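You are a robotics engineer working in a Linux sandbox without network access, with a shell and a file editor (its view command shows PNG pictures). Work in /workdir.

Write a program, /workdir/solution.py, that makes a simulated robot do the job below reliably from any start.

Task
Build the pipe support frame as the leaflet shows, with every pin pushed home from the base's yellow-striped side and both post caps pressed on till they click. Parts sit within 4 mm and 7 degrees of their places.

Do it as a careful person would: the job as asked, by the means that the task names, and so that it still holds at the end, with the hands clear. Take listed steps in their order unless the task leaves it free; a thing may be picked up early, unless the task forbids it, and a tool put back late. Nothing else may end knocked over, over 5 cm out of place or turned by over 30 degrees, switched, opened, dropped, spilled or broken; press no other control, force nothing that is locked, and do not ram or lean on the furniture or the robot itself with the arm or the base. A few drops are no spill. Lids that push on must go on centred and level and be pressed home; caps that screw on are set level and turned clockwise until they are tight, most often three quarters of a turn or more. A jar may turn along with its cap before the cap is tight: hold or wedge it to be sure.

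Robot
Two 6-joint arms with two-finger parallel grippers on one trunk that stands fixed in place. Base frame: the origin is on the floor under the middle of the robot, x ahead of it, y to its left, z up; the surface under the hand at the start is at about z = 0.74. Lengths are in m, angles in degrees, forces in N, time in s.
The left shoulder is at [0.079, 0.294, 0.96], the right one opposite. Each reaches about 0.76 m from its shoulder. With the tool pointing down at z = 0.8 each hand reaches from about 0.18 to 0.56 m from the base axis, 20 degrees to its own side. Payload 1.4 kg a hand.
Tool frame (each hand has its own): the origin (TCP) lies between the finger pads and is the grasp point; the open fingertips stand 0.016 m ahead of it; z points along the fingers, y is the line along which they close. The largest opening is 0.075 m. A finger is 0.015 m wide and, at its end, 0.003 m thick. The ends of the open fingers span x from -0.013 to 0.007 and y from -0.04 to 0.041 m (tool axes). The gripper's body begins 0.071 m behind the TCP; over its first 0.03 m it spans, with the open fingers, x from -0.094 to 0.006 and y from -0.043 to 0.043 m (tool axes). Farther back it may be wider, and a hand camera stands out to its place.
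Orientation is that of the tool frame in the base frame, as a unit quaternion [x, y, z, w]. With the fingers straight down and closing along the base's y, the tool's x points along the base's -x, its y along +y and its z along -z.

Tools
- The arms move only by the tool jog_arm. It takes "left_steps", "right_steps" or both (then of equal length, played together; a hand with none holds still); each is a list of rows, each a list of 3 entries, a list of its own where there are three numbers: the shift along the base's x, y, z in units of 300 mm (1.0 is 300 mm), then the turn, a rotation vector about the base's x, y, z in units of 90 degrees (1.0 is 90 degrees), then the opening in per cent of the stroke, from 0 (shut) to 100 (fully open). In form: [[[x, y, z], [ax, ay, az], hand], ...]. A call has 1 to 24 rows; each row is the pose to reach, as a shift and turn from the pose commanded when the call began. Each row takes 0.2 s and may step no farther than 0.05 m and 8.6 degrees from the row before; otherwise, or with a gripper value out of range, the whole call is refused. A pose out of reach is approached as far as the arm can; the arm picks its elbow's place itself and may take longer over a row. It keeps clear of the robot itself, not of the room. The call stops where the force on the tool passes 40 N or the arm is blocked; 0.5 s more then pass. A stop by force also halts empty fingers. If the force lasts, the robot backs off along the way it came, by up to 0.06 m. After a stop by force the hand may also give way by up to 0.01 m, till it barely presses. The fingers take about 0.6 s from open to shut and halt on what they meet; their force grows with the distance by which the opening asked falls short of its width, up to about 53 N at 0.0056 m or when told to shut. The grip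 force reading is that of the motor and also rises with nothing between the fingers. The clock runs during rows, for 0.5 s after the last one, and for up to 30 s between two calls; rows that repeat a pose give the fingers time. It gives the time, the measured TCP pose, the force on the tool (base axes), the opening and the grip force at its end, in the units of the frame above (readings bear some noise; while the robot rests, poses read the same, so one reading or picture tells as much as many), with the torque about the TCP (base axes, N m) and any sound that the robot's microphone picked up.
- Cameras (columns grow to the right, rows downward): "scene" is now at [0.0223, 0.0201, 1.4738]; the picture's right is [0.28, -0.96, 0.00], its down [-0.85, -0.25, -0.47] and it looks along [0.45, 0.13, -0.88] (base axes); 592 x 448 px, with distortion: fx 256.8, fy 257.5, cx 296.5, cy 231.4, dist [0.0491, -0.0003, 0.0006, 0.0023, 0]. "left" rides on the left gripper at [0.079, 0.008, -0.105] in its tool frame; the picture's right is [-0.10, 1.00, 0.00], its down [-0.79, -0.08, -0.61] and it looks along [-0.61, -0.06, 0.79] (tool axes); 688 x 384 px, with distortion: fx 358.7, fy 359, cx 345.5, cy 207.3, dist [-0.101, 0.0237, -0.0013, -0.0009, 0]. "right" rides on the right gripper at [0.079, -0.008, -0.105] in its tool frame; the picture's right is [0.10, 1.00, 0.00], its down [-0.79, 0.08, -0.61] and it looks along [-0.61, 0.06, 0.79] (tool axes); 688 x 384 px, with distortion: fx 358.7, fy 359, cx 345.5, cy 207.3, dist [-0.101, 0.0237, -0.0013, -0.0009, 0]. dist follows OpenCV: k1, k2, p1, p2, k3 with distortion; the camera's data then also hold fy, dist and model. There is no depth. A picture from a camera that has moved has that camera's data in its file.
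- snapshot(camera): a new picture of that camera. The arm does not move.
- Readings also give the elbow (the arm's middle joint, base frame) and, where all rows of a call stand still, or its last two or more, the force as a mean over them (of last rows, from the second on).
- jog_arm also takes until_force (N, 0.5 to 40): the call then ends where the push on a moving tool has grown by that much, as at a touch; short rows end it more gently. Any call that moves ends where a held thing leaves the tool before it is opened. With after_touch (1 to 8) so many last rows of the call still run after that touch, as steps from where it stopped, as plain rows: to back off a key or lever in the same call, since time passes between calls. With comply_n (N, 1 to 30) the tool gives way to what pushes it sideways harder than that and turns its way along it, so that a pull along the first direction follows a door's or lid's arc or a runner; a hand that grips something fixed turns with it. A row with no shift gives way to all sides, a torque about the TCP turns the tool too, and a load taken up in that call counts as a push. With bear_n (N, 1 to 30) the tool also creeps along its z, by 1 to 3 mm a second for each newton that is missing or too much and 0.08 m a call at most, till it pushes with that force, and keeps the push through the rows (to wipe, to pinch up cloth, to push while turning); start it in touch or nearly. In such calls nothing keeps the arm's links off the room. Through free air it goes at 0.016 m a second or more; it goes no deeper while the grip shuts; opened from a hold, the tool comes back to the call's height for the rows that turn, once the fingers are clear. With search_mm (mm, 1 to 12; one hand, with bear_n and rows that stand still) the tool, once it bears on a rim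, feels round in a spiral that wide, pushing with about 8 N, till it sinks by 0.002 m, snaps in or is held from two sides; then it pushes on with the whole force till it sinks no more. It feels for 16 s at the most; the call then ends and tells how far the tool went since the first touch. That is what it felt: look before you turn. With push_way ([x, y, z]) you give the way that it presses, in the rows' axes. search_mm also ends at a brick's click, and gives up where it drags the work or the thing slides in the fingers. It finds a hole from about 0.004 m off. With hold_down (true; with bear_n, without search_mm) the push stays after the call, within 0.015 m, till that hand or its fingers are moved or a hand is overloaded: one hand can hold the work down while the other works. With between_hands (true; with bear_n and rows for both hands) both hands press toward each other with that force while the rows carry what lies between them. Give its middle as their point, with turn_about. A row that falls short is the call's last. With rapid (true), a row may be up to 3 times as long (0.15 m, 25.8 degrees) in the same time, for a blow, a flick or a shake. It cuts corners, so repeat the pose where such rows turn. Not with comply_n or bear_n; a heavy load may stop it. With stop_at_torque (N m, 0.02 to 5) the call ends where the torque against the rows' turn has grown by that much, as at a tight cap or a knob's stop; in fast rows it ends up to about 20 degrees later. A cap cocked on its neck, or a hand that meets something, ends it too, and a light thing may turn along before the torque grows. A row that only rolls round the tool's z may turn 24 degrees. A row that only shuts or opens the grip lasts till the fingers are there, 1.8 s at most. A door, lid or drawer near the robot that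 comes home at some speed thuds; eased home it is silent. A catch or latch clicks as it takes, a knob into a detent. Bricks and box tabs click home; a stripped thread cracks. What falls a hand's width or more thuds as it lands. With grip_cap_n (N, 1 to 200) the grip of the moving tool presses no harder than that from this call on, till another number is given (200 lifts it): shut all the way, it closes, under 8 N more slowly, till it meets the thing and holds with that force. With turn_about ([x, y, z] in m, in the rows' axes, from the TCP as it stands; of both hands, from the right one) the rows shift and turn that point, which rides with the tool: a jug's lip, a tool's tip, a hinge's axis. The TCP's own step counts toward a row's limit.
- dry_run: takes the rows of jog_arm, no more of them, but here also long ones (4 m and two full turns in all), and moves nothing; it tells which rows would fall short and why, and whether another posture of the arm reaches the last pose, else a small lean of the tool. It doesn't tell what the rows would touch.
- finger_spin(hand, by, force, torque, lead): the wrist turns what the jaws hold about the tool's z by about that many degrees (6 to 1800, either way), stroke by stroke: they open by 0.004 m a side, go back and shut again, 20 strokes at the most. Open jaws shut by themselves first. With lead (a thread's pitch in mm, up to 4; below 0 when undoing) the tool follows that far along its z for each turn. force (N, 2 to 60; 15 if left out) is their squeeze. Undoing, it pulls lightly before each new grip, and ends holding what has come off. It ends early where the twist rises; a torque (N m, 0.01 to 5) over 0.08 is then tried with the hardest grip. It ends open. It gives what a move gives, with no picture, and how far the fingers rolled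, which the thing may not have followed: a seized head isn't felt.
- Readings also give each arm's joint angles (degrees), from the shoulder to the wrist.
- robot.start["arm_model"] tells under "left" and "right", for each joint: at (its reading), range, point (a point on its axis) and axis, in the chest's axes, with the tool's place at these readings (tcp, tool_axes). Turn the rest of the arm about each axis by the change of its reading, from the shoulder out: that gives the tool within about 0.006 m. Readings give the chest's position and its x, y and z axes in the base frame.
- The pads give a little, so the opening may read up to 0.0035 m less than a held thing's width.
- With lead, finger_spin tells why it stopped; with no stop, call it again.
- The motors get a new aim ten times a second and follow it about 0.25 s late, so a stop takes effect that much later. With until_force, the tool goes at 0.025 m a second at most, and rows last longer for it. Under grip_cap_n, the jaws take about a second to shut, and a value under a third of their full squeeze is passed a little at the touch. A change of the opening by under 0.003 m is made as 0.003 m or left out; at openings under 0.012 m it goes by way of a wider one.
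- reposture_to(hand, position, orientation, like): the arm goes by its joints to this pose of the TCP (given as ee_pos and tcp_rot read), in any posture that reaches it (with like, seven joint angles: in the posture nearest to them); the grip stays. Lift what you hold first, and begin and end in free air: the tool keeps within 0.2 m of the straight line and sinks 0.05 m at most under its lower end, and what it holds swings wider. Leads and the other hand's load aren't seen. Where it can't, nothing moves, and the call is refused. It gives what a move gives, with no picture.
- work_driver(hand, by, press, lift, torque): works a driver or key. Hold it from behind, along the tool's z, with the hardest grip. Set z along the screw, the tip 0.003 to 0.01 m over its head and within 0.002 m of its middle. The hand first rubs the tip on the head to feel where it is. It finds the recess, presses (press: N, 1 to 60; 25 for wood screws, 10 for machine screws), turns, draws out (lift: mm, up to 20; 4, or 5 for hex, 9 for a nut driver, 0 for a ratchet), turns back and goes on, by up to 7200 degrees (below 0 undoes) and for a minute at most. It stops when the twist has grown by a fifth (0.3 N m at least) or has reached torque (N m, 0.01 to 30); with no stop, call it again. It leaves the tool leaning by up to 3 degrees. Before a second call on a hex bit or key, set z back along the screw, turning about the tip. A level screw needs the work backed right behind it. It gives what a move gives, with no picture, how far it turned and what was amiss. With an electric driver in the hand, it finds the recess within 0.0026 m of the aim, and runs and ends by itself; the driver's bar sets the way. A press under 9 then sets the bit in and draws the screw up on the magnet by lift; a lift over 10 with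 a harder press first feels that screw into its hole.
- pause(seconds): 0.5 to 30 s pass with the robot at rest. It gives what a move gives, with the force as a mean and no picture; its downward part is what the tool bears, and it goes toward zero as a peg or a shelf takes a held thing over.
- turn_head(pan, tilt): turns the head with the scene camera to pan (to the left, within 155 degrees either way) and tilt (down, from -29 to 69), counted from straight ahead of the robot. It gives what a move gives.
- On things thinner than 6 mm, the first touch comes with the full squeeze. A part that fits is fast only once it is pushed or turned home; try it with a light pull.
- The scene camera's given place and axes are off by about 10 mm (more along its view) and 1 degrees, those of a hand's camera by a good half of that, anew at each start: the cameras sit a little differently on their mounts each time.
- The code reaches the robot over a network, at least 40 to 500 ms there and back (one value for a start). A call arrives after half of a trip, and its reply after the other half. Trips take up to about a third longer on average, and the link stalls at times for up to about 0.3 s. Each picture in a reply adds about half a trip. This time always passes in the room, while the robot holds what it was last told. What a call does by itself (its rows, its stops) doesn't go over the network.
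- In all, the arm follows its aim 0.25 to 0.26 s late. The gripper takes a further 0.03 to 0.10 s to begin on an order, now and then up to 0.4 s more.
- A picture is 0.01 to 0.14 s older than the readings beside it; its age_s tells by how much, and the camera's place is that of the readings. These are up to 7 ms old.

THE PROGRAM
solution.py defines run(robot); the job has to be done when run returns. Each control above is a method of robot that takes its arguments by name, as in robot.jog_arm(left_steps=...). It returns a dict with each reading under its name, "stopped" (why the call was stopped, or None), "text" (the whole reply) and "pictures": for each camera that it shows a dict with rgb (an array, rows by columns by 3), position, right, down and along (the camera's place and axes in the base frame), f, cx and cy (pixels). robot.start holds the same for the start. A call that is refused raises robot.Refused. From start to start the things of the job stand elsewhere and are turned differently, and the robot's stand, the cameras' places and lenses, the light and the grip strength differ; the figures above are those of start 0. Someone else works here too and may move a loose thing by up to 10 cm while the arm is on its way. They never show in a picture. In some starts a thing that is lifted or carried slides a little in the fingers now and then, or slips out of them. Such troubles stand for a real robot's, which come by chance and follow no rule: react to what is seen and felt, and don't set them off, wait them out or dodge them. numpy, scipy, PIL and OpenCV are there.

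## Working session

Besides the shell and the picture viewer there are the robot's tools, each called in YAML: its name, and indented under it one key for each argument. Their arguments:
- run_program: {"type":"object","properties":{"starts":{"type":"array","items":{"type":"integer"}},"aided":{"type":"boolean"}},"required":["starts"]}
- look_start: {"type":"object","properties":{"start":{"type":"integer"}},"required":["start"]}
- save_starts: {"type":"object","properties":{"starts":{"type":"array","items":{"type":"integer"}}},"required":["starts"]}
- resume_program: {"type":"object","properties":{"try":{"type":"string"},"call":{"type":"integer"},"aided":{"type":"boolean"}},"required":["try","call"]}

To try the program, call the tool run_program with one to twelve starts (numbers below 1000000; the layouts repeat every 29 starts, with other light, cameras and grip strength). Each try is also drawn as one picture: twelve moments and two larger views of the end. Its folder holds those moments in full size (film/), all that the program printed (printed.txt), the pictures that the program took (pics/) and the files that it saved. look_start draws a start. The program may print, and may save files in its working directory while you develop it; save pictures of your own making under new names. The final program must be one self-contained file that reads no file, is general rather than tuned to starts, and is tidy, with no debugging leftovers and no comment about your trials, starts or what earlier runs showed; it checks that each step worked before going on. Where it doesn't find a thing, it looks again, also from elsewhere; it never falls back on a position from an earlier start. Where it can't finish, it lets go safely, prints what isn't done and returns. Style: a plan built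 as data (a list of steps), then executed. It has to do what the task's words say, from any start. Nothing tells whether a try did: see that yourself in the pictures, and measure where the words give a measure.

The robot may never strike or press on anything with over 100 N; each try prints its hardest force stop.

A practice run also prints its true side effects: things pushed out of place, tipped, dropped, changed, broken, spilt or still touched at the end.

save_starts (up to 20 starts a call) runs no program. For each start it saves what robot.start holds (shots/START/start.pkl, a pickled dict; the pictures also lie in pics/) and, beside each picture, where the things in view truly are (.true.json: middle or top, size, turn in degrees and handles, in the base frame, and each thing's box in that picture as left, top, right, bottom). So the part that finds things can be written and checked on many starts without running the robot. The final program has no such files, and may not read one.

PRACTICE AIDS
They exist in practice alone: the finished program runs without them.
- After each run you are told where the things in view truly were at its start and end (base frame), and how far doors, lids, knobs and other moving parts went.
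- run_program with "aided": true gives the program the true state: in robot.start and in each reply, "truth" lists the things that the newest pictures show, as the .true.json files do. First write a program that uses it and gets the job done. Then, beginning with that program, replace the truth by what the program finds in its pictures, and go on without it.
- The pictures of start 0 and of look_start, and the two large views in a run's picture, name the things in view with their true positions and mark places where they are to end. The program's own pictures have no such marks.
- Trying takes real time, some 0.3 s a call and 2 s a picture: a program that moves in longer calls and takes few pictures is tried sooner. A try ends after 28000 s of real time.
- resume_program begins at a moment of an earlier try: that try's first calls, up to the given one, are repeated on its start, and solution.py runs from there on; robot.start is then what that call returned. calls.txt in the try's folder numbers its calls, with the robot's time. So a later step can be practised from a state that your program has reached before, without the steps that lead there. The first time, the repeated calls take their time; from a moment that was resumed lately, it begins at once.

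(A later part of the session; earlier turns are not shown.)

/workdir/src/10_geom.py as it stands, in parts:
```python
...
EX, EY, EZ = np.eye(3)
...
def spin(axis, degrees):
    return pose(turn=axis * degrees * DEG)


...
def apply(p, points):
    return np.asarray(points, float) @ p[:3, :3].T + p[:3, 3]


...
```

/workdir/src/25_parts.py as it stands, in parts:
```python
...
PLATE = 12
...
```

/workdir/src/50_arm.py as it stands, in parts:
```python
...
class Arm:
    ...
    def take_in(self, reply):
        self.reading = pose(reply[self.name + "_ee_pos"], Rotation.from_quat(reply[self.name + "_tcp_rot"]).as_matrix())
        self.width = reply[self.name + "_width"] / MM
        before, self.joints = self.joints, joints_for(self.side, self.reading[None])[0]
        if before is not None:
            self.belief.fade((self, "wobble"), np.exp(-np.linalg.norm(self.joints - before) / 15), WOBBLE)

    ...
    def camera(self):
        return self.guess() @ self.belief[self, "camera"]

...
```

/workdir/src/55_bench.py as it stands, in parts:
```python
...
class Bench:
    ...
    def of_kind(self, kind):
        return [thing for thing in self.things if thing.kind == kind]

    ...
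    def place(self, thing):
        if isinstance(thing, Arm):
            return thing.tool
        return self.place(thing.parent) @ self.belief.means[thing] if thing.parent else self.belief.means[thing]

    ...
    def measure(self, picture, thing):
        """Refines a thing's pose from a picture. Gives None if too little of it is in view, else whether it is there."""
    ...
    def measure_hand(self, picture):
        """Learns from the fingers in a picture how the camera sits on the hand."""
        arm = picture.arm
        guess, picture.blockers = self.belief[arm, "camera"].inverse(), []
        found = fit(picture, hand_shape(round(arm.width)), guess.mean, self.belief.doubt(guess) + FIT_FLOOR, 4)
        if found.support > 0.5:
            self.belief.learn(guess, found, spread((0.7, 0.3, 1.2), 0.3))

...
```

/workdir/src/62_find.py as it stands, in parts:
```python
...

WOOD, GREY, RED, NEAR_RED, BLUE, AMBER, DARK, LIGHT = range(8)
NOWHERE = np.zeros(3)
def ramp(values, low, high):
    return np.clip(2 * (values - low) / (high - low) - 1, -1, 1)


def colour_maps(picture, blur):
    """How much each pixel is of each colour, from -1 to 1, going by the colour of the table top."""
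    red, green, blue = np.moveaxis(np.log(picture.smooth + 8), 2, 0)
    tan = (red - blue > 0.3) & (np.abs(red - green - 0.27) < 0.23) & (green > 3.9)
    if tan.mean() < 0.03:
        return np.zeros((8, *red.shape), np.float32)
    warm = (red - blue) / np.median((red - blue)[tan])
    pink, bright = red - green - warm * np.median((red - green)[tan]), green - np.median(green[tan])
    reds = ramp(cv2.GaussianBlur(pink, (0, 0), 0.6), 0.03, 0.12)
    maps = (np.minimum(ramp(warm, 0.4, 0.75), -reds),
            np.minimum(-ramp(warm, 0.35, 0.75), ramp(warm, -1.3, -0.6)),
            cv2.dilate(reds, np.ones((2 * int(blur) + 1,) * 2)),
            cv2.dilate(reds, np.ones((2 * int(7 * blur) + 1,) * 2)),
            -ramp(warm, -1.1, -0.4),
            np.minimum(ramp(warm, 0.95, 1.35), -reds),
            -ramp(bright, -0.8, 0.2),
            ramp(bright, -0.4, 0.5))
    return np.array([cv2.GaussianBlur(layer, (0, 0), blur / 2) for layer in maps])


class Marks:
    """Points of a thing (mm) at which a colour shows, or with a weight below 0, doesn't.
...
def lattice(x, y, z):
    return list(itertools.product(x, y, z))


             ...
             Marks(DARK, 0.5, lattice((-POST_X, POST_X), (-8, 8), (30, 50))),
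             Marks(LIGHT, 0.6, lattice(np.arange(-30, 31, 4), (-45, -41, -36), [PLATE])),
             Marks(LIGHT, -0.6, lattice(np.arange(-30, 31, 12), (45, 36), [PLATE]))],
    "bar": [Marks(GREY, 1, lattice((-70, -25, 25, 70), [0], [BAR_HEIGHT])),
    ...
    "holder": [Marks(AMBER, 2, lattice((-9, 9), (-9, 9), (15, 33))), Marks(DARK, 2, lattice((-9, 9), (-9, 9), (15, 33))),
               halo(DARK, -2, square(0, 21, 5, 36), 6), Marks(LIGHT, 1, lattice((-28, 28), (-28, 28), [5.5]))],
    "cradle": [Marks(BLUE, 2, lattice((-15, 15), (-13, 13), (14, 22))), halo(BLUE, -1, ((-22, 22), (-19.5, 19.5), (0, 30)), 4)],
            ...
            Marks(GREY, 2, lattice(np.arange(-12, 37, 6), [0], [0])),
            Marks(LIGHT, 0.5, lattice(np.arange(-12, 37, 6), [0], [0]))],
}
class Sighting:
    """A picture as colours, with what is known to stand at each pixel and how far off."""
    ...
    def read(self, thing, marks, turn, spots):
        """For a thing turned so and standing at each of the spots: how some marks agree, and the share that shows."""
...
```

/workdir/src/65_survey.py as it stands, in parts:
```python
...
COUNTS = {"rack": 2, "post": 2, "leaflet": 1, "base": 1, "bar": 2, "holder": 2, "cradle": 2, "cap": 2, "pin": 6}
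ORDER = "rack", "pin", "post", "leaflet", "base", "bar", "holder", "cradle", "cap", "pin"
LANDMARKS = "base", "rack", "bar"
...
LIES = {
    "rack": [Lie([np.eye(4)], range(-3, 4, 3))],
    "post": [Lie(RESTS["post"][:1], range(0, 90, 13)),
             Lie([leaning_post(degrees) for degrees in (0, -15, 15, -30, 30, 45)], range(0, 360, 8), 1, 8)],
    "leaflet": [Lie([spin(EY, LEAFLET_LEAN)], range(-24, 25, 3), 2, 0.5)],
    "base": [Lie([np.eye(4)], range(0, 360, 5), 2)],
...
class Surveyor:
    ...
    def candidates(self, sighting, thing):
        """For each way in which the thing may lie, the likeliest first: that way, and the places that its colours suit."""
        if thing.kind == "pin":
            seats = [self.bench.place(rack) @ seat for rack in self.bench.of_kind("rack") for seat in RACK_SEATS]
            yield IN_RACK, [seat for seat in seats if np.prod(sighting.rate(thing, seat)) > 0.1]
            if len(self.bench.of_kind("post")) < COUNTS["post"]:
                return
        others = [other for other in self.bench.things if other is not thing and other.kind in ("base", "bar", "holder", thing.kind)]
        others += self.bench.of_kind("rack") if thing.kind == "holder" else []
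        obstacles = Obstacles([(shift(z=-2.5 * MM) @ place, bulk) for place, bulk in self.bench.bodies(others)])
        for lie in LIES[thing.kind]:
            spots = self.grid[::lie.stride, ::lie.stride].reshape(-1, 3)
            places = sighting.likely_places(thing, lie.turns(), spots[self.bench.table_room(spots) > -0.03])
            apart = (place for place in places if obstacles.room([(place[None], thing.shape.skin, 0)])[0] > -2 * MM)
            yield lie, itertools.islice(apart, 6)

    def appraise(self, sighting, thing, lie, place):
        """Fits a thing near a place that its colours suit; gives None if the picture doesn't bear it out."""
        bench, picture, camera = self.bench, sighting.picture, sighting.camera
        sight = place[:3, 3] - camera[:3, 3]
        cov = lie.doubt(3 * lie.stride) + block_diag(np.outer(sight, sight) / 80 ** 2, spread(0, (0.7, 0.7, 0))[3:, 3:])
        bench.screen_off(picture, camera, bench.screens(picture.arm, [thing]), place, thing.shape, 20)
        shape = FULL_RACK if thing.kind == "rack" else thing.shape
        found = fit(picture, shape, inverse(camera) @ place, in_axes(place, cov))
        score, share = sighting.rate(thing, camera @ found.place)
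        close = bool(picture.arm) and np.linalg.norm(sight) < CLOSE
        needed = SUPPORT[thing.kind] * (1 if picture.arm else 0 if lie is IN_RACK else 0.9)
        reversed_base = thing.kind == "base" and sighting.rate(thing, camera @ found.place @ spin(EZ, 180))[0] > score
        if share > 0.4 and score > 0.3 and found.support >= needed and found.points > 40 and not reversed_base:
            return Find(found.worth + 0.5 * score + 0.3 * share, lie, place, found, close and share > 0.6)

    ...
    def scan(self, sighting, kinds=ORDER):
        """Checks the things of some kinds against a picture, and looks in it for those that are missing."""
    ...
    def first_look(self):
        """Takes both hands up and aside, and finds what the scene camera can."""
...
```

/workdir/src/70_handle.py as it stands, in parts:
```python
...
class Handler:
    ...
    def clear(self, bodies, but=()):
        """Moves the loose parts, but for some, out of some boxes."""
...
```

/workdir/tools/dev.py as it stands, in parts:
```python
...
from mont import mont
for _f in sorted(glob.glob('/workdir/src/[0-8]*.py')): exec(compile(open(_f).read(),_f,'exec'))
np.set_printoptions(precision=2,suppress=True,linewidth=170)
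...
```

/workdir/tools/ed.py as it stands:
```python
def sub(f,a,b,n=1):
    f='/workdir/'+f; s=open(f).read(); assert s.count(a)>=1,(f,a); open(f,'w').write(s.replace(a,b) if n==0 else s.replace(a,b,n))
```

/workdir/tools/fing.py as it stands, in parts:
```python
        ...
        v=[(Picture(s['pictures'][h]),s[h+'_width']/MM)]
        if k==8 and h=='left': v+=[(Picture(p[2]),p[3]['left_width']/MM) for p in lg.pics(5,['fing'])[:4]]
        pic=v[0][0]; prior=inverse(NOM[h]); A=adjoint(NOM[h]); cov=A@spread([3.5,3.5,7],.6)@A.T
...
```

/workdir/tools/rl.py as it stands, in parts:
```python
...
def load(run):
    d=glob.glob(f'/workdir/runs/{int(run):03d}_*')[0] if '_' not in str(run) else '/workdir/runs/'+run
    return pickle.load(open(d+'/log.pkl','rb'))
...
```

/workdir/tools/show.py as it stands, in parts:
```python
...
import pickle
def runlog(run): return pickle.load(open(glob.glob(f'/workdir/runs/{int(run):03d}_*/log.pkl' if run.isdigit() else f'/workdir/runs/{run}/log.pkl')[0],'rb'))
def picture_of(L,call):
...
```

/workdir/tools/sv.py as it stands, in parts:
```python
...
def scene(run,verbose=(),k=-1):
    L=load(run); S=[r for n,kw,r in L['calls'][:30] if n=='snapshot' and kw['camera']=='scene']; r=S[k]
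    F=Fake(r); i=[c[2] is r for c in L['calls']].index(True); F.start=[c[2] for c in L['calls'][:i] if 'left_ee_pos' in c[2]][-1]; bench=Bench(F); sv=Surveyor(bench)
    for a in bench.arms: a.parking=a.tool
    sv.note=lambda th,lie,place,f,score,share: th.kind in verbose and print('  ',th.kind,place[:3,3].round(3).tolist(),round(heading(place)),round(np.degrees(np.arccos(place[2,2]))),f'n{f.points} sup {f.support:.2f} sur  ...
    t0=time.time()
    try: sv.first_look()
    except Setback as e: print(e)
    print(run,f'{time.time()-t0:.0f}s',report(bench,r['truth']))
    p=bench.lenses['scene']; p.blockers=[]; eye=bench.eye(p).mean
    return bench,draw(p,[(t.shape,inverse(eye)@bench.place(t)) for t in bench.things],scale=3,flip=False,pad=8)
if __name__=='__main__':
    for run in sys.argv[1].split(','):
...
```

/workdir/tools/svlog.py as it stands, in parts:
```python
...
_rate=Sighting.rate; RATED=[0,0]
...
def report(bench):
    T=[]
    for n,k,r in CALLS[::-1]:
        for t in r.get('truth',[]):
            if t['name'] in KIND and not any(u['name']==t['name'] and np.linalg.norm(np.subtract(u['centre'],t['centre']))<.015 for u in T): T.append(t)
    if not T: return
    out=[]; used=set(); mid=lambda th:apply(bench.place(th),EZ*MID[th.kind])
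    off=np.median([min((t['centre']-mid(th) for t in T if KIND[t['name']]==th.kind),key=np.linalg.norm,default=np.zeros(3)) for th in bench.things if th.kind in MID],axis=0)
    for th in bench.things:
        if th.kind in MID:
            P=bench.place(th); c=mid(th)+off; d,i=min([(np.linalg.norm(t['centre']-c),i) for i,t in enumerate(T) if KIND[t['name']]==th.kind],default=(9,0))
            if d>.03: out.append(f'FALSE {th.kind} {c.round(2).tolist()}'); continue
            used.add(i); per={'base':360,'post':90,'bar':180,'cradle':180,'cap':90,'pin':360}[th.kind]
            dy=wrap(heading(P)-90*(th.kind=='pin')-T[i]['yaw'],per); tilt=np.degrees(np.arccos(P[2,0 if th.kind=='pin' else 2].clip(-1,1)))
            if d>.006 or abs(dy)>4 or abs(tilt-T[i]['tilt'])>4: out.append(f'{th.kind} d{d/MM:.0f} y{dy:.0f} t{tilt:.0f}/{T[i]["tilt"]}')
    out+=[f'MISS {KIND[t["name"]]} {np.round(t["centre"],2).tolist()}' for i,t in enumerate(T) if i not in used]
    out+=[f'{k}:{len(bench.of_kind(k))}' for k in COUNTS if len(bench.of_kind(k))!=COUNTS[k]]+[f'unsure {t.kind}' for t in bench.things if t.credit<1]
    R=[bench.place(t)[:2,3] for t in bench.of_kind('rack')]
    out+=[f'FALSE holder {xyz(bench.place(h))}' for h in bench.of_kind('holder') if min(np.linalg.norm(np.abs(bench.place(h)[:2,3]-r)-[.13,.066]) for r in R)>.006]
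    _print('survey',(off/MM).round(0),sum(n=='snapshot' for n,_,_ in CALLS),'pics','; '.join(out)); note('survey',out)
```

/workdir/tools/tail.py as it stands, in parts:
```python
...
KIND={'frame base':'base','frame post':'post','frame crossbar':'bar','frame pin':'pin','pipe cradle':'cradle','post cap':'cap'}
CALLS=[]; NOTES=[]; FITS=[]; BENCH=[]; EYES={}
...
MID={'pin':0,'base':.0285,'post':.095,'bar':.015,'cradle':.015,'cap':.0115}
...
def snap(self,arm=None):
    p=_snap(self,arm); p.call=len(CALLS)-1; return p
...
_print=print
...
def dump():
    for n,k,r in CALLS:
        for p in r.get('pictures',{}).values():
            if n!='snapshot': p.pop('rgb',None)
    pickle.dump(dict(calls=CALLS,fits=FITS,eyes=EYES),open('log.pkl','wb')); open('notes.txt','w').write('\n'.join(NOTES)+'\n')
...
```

```bash
cd /workdir; cat > /tmp/e.py <<'EOF'
from ed import sub
f='src/62_find.py'
sub(f,'DARK, LIGHT = range(8)','DARK, LIGHT, BRIGHT_LINE = range(9)')
sub(f,'np.zeros((8, *red.shape)','np.zeros((9, *red.shape)')
sub(f,'''    maps = (np.minimum(ramp(warm, 0.4''','''    small, large = (np.ones((2 * int(size * blur) + 1,) * 2) for size in (1, 7))
    maps = (np.minimum(ramp(warm, 0.4''')
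sub(f,'''            cv2.dilate(reds, np.ones((2 * int(blur) + 1,) * 2)),
            cv2.dilate(reds, np.ones((2 * int(7 * blur) + 1,) * 2)),
''','''            cv2.dilate(reds, small),
            cv2.dilate(reds, large),
''')
sub(f,'''            ramp(bright, -0.4, 0.5))''','''            ramp(bright, -0.4, 0.5),
            ramp(cv2.dilate(cv2.morphologyEx(bright, cv2.MORPH_TOPHAT, large), small), 0.08, 0.3))''')
sub(f,'''             Marks(LIGHT, 0.6, lattice(np.arange(-30, 31, 4), (-45, -41, -36), [PLATE])),
             Marks(LIGHT, -0.6, lattice(np.arange(-30, 31, 12), (45, 36), [PLATE]))],''','''             Marks(BRIGHT_LINE, 0.7, lattice(np.arange(-30, 31, 4), (-44, -38), [PLATE])),
             Marks(BRIGHT_LINE, -0.7, lattice(np.arange(-30, 31, 4), (44, 38), [PLATE]))],''')
sub(f,'Marks(LIGHT, 1, lattice((-28, 28)','Marks(BRIGHT_LINE, 1, lattice((-28, 28)')
sub(f,'Marks(LIGHT, 0.5, lattice(np.arange(-12, 37, 6)','Marks(BRIGHT_LINE, 1, lattice(np.arange(-12, 37, 6)')
f='src/65_survey.py'
sub(f,'"pin", "post", "leaflet", "base", "bar"','"pin", "leaflet", "base", "post", "bar"')
sub(f,'[(place[None], thing.shape.skin, 0)])[0] > -2','[(place[None], 0.85 * thing.shape.skin, 0)])[0] > -2')
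sub(f,'spin(EZ, 180))[0] > score','spin(EZ, 180))[0] > score - 0.05')
EOF
tools/py /tmp/e.py
cat > tools/rp.py <<'EOF'
# replays the survey on the logged pictures of runs: rp.py RUN,RUN [-v kinds]; appraisals go to /tmp/app_RUN.pkl
import sys,glob,pickle,time
for _f in sorted(glob.glob('/workdir/src/[0-8]*.py'))+['/workdir/tools/tail.py','/workdir/tools/svlog.py']: exec(compile(open(_f).read(),_f,'exec'))
class Fake:
    def turn_head(s,**k): pass
    def snapshot(s,camera): CALLS.append(('snapshot',{},s.r)); return s.r
def replay(run,verbose=(),limit=30):
    L=pickle.load(open(f'/workdir/runs/{run}/log.pkl','rb'))['calls']; CALLS.clear(); NOTES.clear(); BENCH.clear(); FITS.clear()
    shots=[]; last=None
    for n,k,r in L:
        if 'left_ee_pos' in r:
            last=r
            if min(r['left_width'],r['right_width'])<.05: break
        if n=='snapshot': shots.append((k['camera'],last,r))
    scenes=[s for s in shots[:4] if s[0]=='scene']; hands=[s for s in shots if s[0]!='scene'][:limit]
    F=Fake(); F.start,F.r=scenes[-1][1:]; bench=Bench(F); sv=Surveyor(bench); APP=[]
    for a in bench.arms: a.parking=a.tool
    inner=Surveyor.appraise
    def ap(s,thing,lie,place):
        r=inner(sv,s,thing,lie,place); f=LASTFIT[0]; _rate_=_rate(s,thing,s.camera@f.place)
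        APP.append(dict(run=run,pic=len(CALLS),kind=thing.kind,hand=bool(s.picture.arm),lie=([i for i,l in enumerate(LIES[thing.kind]) if l is lie]+[-1])[0],place=s.camera@f.place,dist=np.linalg.norm(f.place[:3,3]),sup=f.support,n=f.points,sur=f.surprise,col=_rate_[0],share=_rate_[1],ok=bool(r)))
        return r
    sv.appraise=ap; t0=time.time()
    try: sv.first_look()
    except Setback as e: _print(run,e)
    first=[(t.kind,t.credit) for t in bench.things]
    _print(run,'scene',end=' '); report(bench)
    for i,(cam,rd,r) in enumerate(hands):
        arm=bench.arms[cam=='right']; F.r=r
        for a in bench.arms: a.take_in(rd)
        p=bench.snap(arm)
        if i<12:
            if i%6<2: bench.measure_hand(p)
            target=bench.of_kind('base')[0] if i%6 not in(2,4) else max(bench.of_kind('rack'),key=lambda t:arm.side*bench.place(t)[1,3])
            if bench.measure(p,target):
                for t in bench.things:
                    if t is not target and t.kind in LANDMARKS: bench.measure(p,t)
        if i>=12 or i%6>=4:
            for t in bench.things:
                if i>=12 and t.credit>0 and t.kind!='leaflet': bench.measure(p,t)
            sv.scan(Sighting(bench,p),[k for k in ORDER if k!='leaflet'])
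    _print(f'   end {time.time()-t0:.0f}s',end=' '); report(bench)
    T=[t for _,_,r in shots for t in r.get('truth',[]) if t['name'] in KIND]
    for a in APP:
        if a['kind'] in MID: a['d']=min(np.linalg.norm(t['centre']-apply(a['place'],EZ*MID[a['kind']])) for t in T if KIND[t['name']]==a['kind'])
    pickle.dump(APP,open(f'/tmp/app_{run}.pkl','wb')); open(f'/tmp/notes_{run}.txt','w').write('\n'.join(NOTES))
    for l in NOTES:
        if ('search' in l or 'review' in l) and any(' '+k+' ' in l for k in verbose): _print(l[:200])
if __name__=='__main__':
    for run in sys.argv[1].split(','): replay(run,sys.argv[2:])
EOF
(tools/py tools/rp.py 016_start63,016_start102,015_start73,015_start68 > /tmp/o1 2>&1 & tools/py tools/rp.py 014_start39,011_start29,016_start61,016_start70,013_start33,014_start31 >/tmp/o2 2>&1; wait; cat /tmp/o1 /tmp/o2 | cut -c1-260)
```

```text
016_start63 scene survey [9. 1. 0.] 1 pics pin d6 y-1 t90/90; pin d7 y0 t90/90; pin d6 y-1 t90/90; post d6 y-9 t0/0; FALSE post [0.28, -0.27, 0.8]; bar d8 y-0 t0/0; cradle d10 y2 t0/0; cap d8 y-2 t0/0; MISS post [0.25, -0.05, 0.84]; unsure pin; unsure pin; uns
   end 66s survey [ 9.  1. -1.] 31 pics 
016_start102 scene survey [11.  3.  0.] 1 pics post d7 y-6 t0/0; bar d6 y1 t0/0; cap d4 y5 t0/0; MISS post [0.38, 0.31, 0.76]; MISS pin [0.31, 0.28, 0.76]; post:1; pin:5; unsure pin; unsure pin; unsure pin; unsure pin; unsure pin; unsure base; unsure post; uns
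   end 96s survey [ 6. -2. -0.] 25 pics cap d2 y6 t0/0; post d4 y-18 t89/90; unsure cap
015_start73 scene survey [ 3. -0. -0.] 1 pics cradle d6 y-1 t0/0; FALSE cap [0.4, 0.24, 0.75]; MISS post [0.38, 0.31, 0.76]; MISS pin [0.31, 0.28, 0.76]; MISS cap [0.59, 0.36, 0.75]; post:1; pin:5; unsure pin; unsure pin; unsure pin; unsure pin; unsure pin; un
   end 73s survey [ 1. -2. -0.] 26 pics post d3 y20 t90/90; unsure bar
015_start68 scene survey [-14.   7.   0.] 1 pics pin d6 y2 t90/90; pin d10 y-0 t90/90; pin d8 y-0 t90/90; pin d9 y0 t90/90; FALSE post [0.34, -0.32, 0.79]; bar d10 y0 t0/0; bar d6 y1 t0/0; cradle d7 y1 t0/0; cradle d12 y3 t0/0; cap d7 y1 t0/0; MISS post [0.63,
   end 99s survey [-9.  6. -0.] 26 pics post d7 y3 t60/59
014_start39 scene survey [-6.  8. -0.] 1 pics FALSE post [0.33, -0.37, 0.8]; cap d10 y1 t0/0; MISS post [0.63, 0.18, 0.8]; unsure pin; unsure pin; unsure pin; unsure pin; unsure pin; unsure pin; unsure base; unsure post; unsure post; unsure bar; unsure bar; un
   end 79s survey [-1.  5. -1.] 14 pics FALSE post [0.33, -0.37, 0.8]; FALSE bar [0.18, 0.13, 0.76]; MISS post [0.63, 0.18, 0.8]; bar:3; unsure pin; unsure post; unsure bar; unsure bar; unsure holder; unsure cradle; unsure cap; unsure bar
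011_start29 scene survey [4. 5. 0.] 1 pics post d2 y7 t0/0; post d6 y2 t0/0; bar d5 y0 t90/0; unsure pin; unsure pin; unsure pin; unsure pin; unsure pin; unsure pin; unsure base; unsure post; unsure post; unsure bar; unsure bar; unsure holder; unsure holder; u
   end 49s survey [ 1. -3. -0.] 13 pics post d8 y2 t0/0; bar d4 y-0 t90/0; cradle d16 y0 t0/0; unsure pin; unsure pin; unsure pin; unsure base; unsure post; unsure bar; unsure cradle; unsure cap; unsure cap; FALSE holder [0.483, -0.149, 0.74]
016_start61 scene survey [ 6. -3.  0.] 1 pics pin d11 y1 t90/90; pin d13 y1 t90/90; pin d7 y-1 t90/90; pin d6 y-0 t90/90; pin d9 y1 t90/90; pin d9 y0 t90/90; post d15 y2 t0/0; post d1 y-5 t0/0; bar d8 y2 t0/0; bar d14 y1 t0/0; cradle d13 y1 t0/0; cradle d12 y1
   end 52s survey [ 3.  2. -0.] 24 pics 
016_start70 scene survey [ 2. -2.  0.] 1 pics post d5 y-8 t0/0; post d3 y-9 t0/0; cap d4 y7 t0/0; unsure pin; unsure pin; unsure pin; unsure pin; unsure pin; unsure pin; unsure base; unsure post; unsure post; unsure bar; unsure bar; unsure holder; unsure holde
   end 63s survey [-2. -2. -0.] 21 pics 
013_start33 scene survey [-1. -0.  0.] 1 pics holder:1; unsure pin; unsure pin; unsure pin; unsure pin; unsure pin; unsure pin; unsure base; unsure post; unsure post; unsure bar; unsure bar; unsure holder; unsure cradle; unsure cradle; unsure cap; unsure cap
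   end 41s survey [-4.  6. -0.] 14 pics unsure bar
014_start31 scene survey [10. -4.  0.] 1 pics pin d8 y1 t90/90; pin d7 y1 t90/90; pin d9 y1 t90/90; post d16 y18 t0/0; post d2 y6 t0/0; bar d7 y0 t0/0; cradle d8 y1 t0/0; cradle d6 y4 t0/0; unsure pin; unsure pin; unsure pin; unsure pin; unsure pin; unsure pin
   end 30s survey [ 3. -9. -0.] 14 pics post d13 y18 t0/0; post d0 y5 t0/0; unsure post; unsure post; unsure bar; unsure holder; unsure cradle; unsure cradle
```

```bash
cd /workdir; wc -l src/*; ls tools; ls; df -h . | tail -1
```

```text
   115 src/10_geom.py
   134 src/20_shape.py
   170 src/25_parts.py
   114 src/27_robot.py
   179 src/30_fit.py
    74 src/40_belief.py
    81 src/45_space.py
   257 src/50_arm.py
   238 src/55_bench.py
   166 src/60_grips.py
   168 src/62_find.py
   260 src/65_survey.py
   189 src/70_handle.py
   162 src/75_base.py
   327 src/78_build.py
    50 src/85_plan.py
  2684 total
aided.py
build.sh
cal1.py
cal2.py
cal3.py
crop.py
dev.py
dims.py
dims2.py
dims3.py
dims4.py
ed.py
explib.py
fing.py
kin.py
lay.py
lg.py
mk.sh
mont.py
n
old_70_build.txt
py
rl.py
rp.py
show.py
sim.py
stiff.py
sv.py
svlog.py
svonly.py
t1.py
t2.py
t3.py
t4.py
tail.py
top.py
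pics
runs
shots
solution.py
src
start0
tools
view
/dev/vda        252G  4.2G   78G   6% /
```

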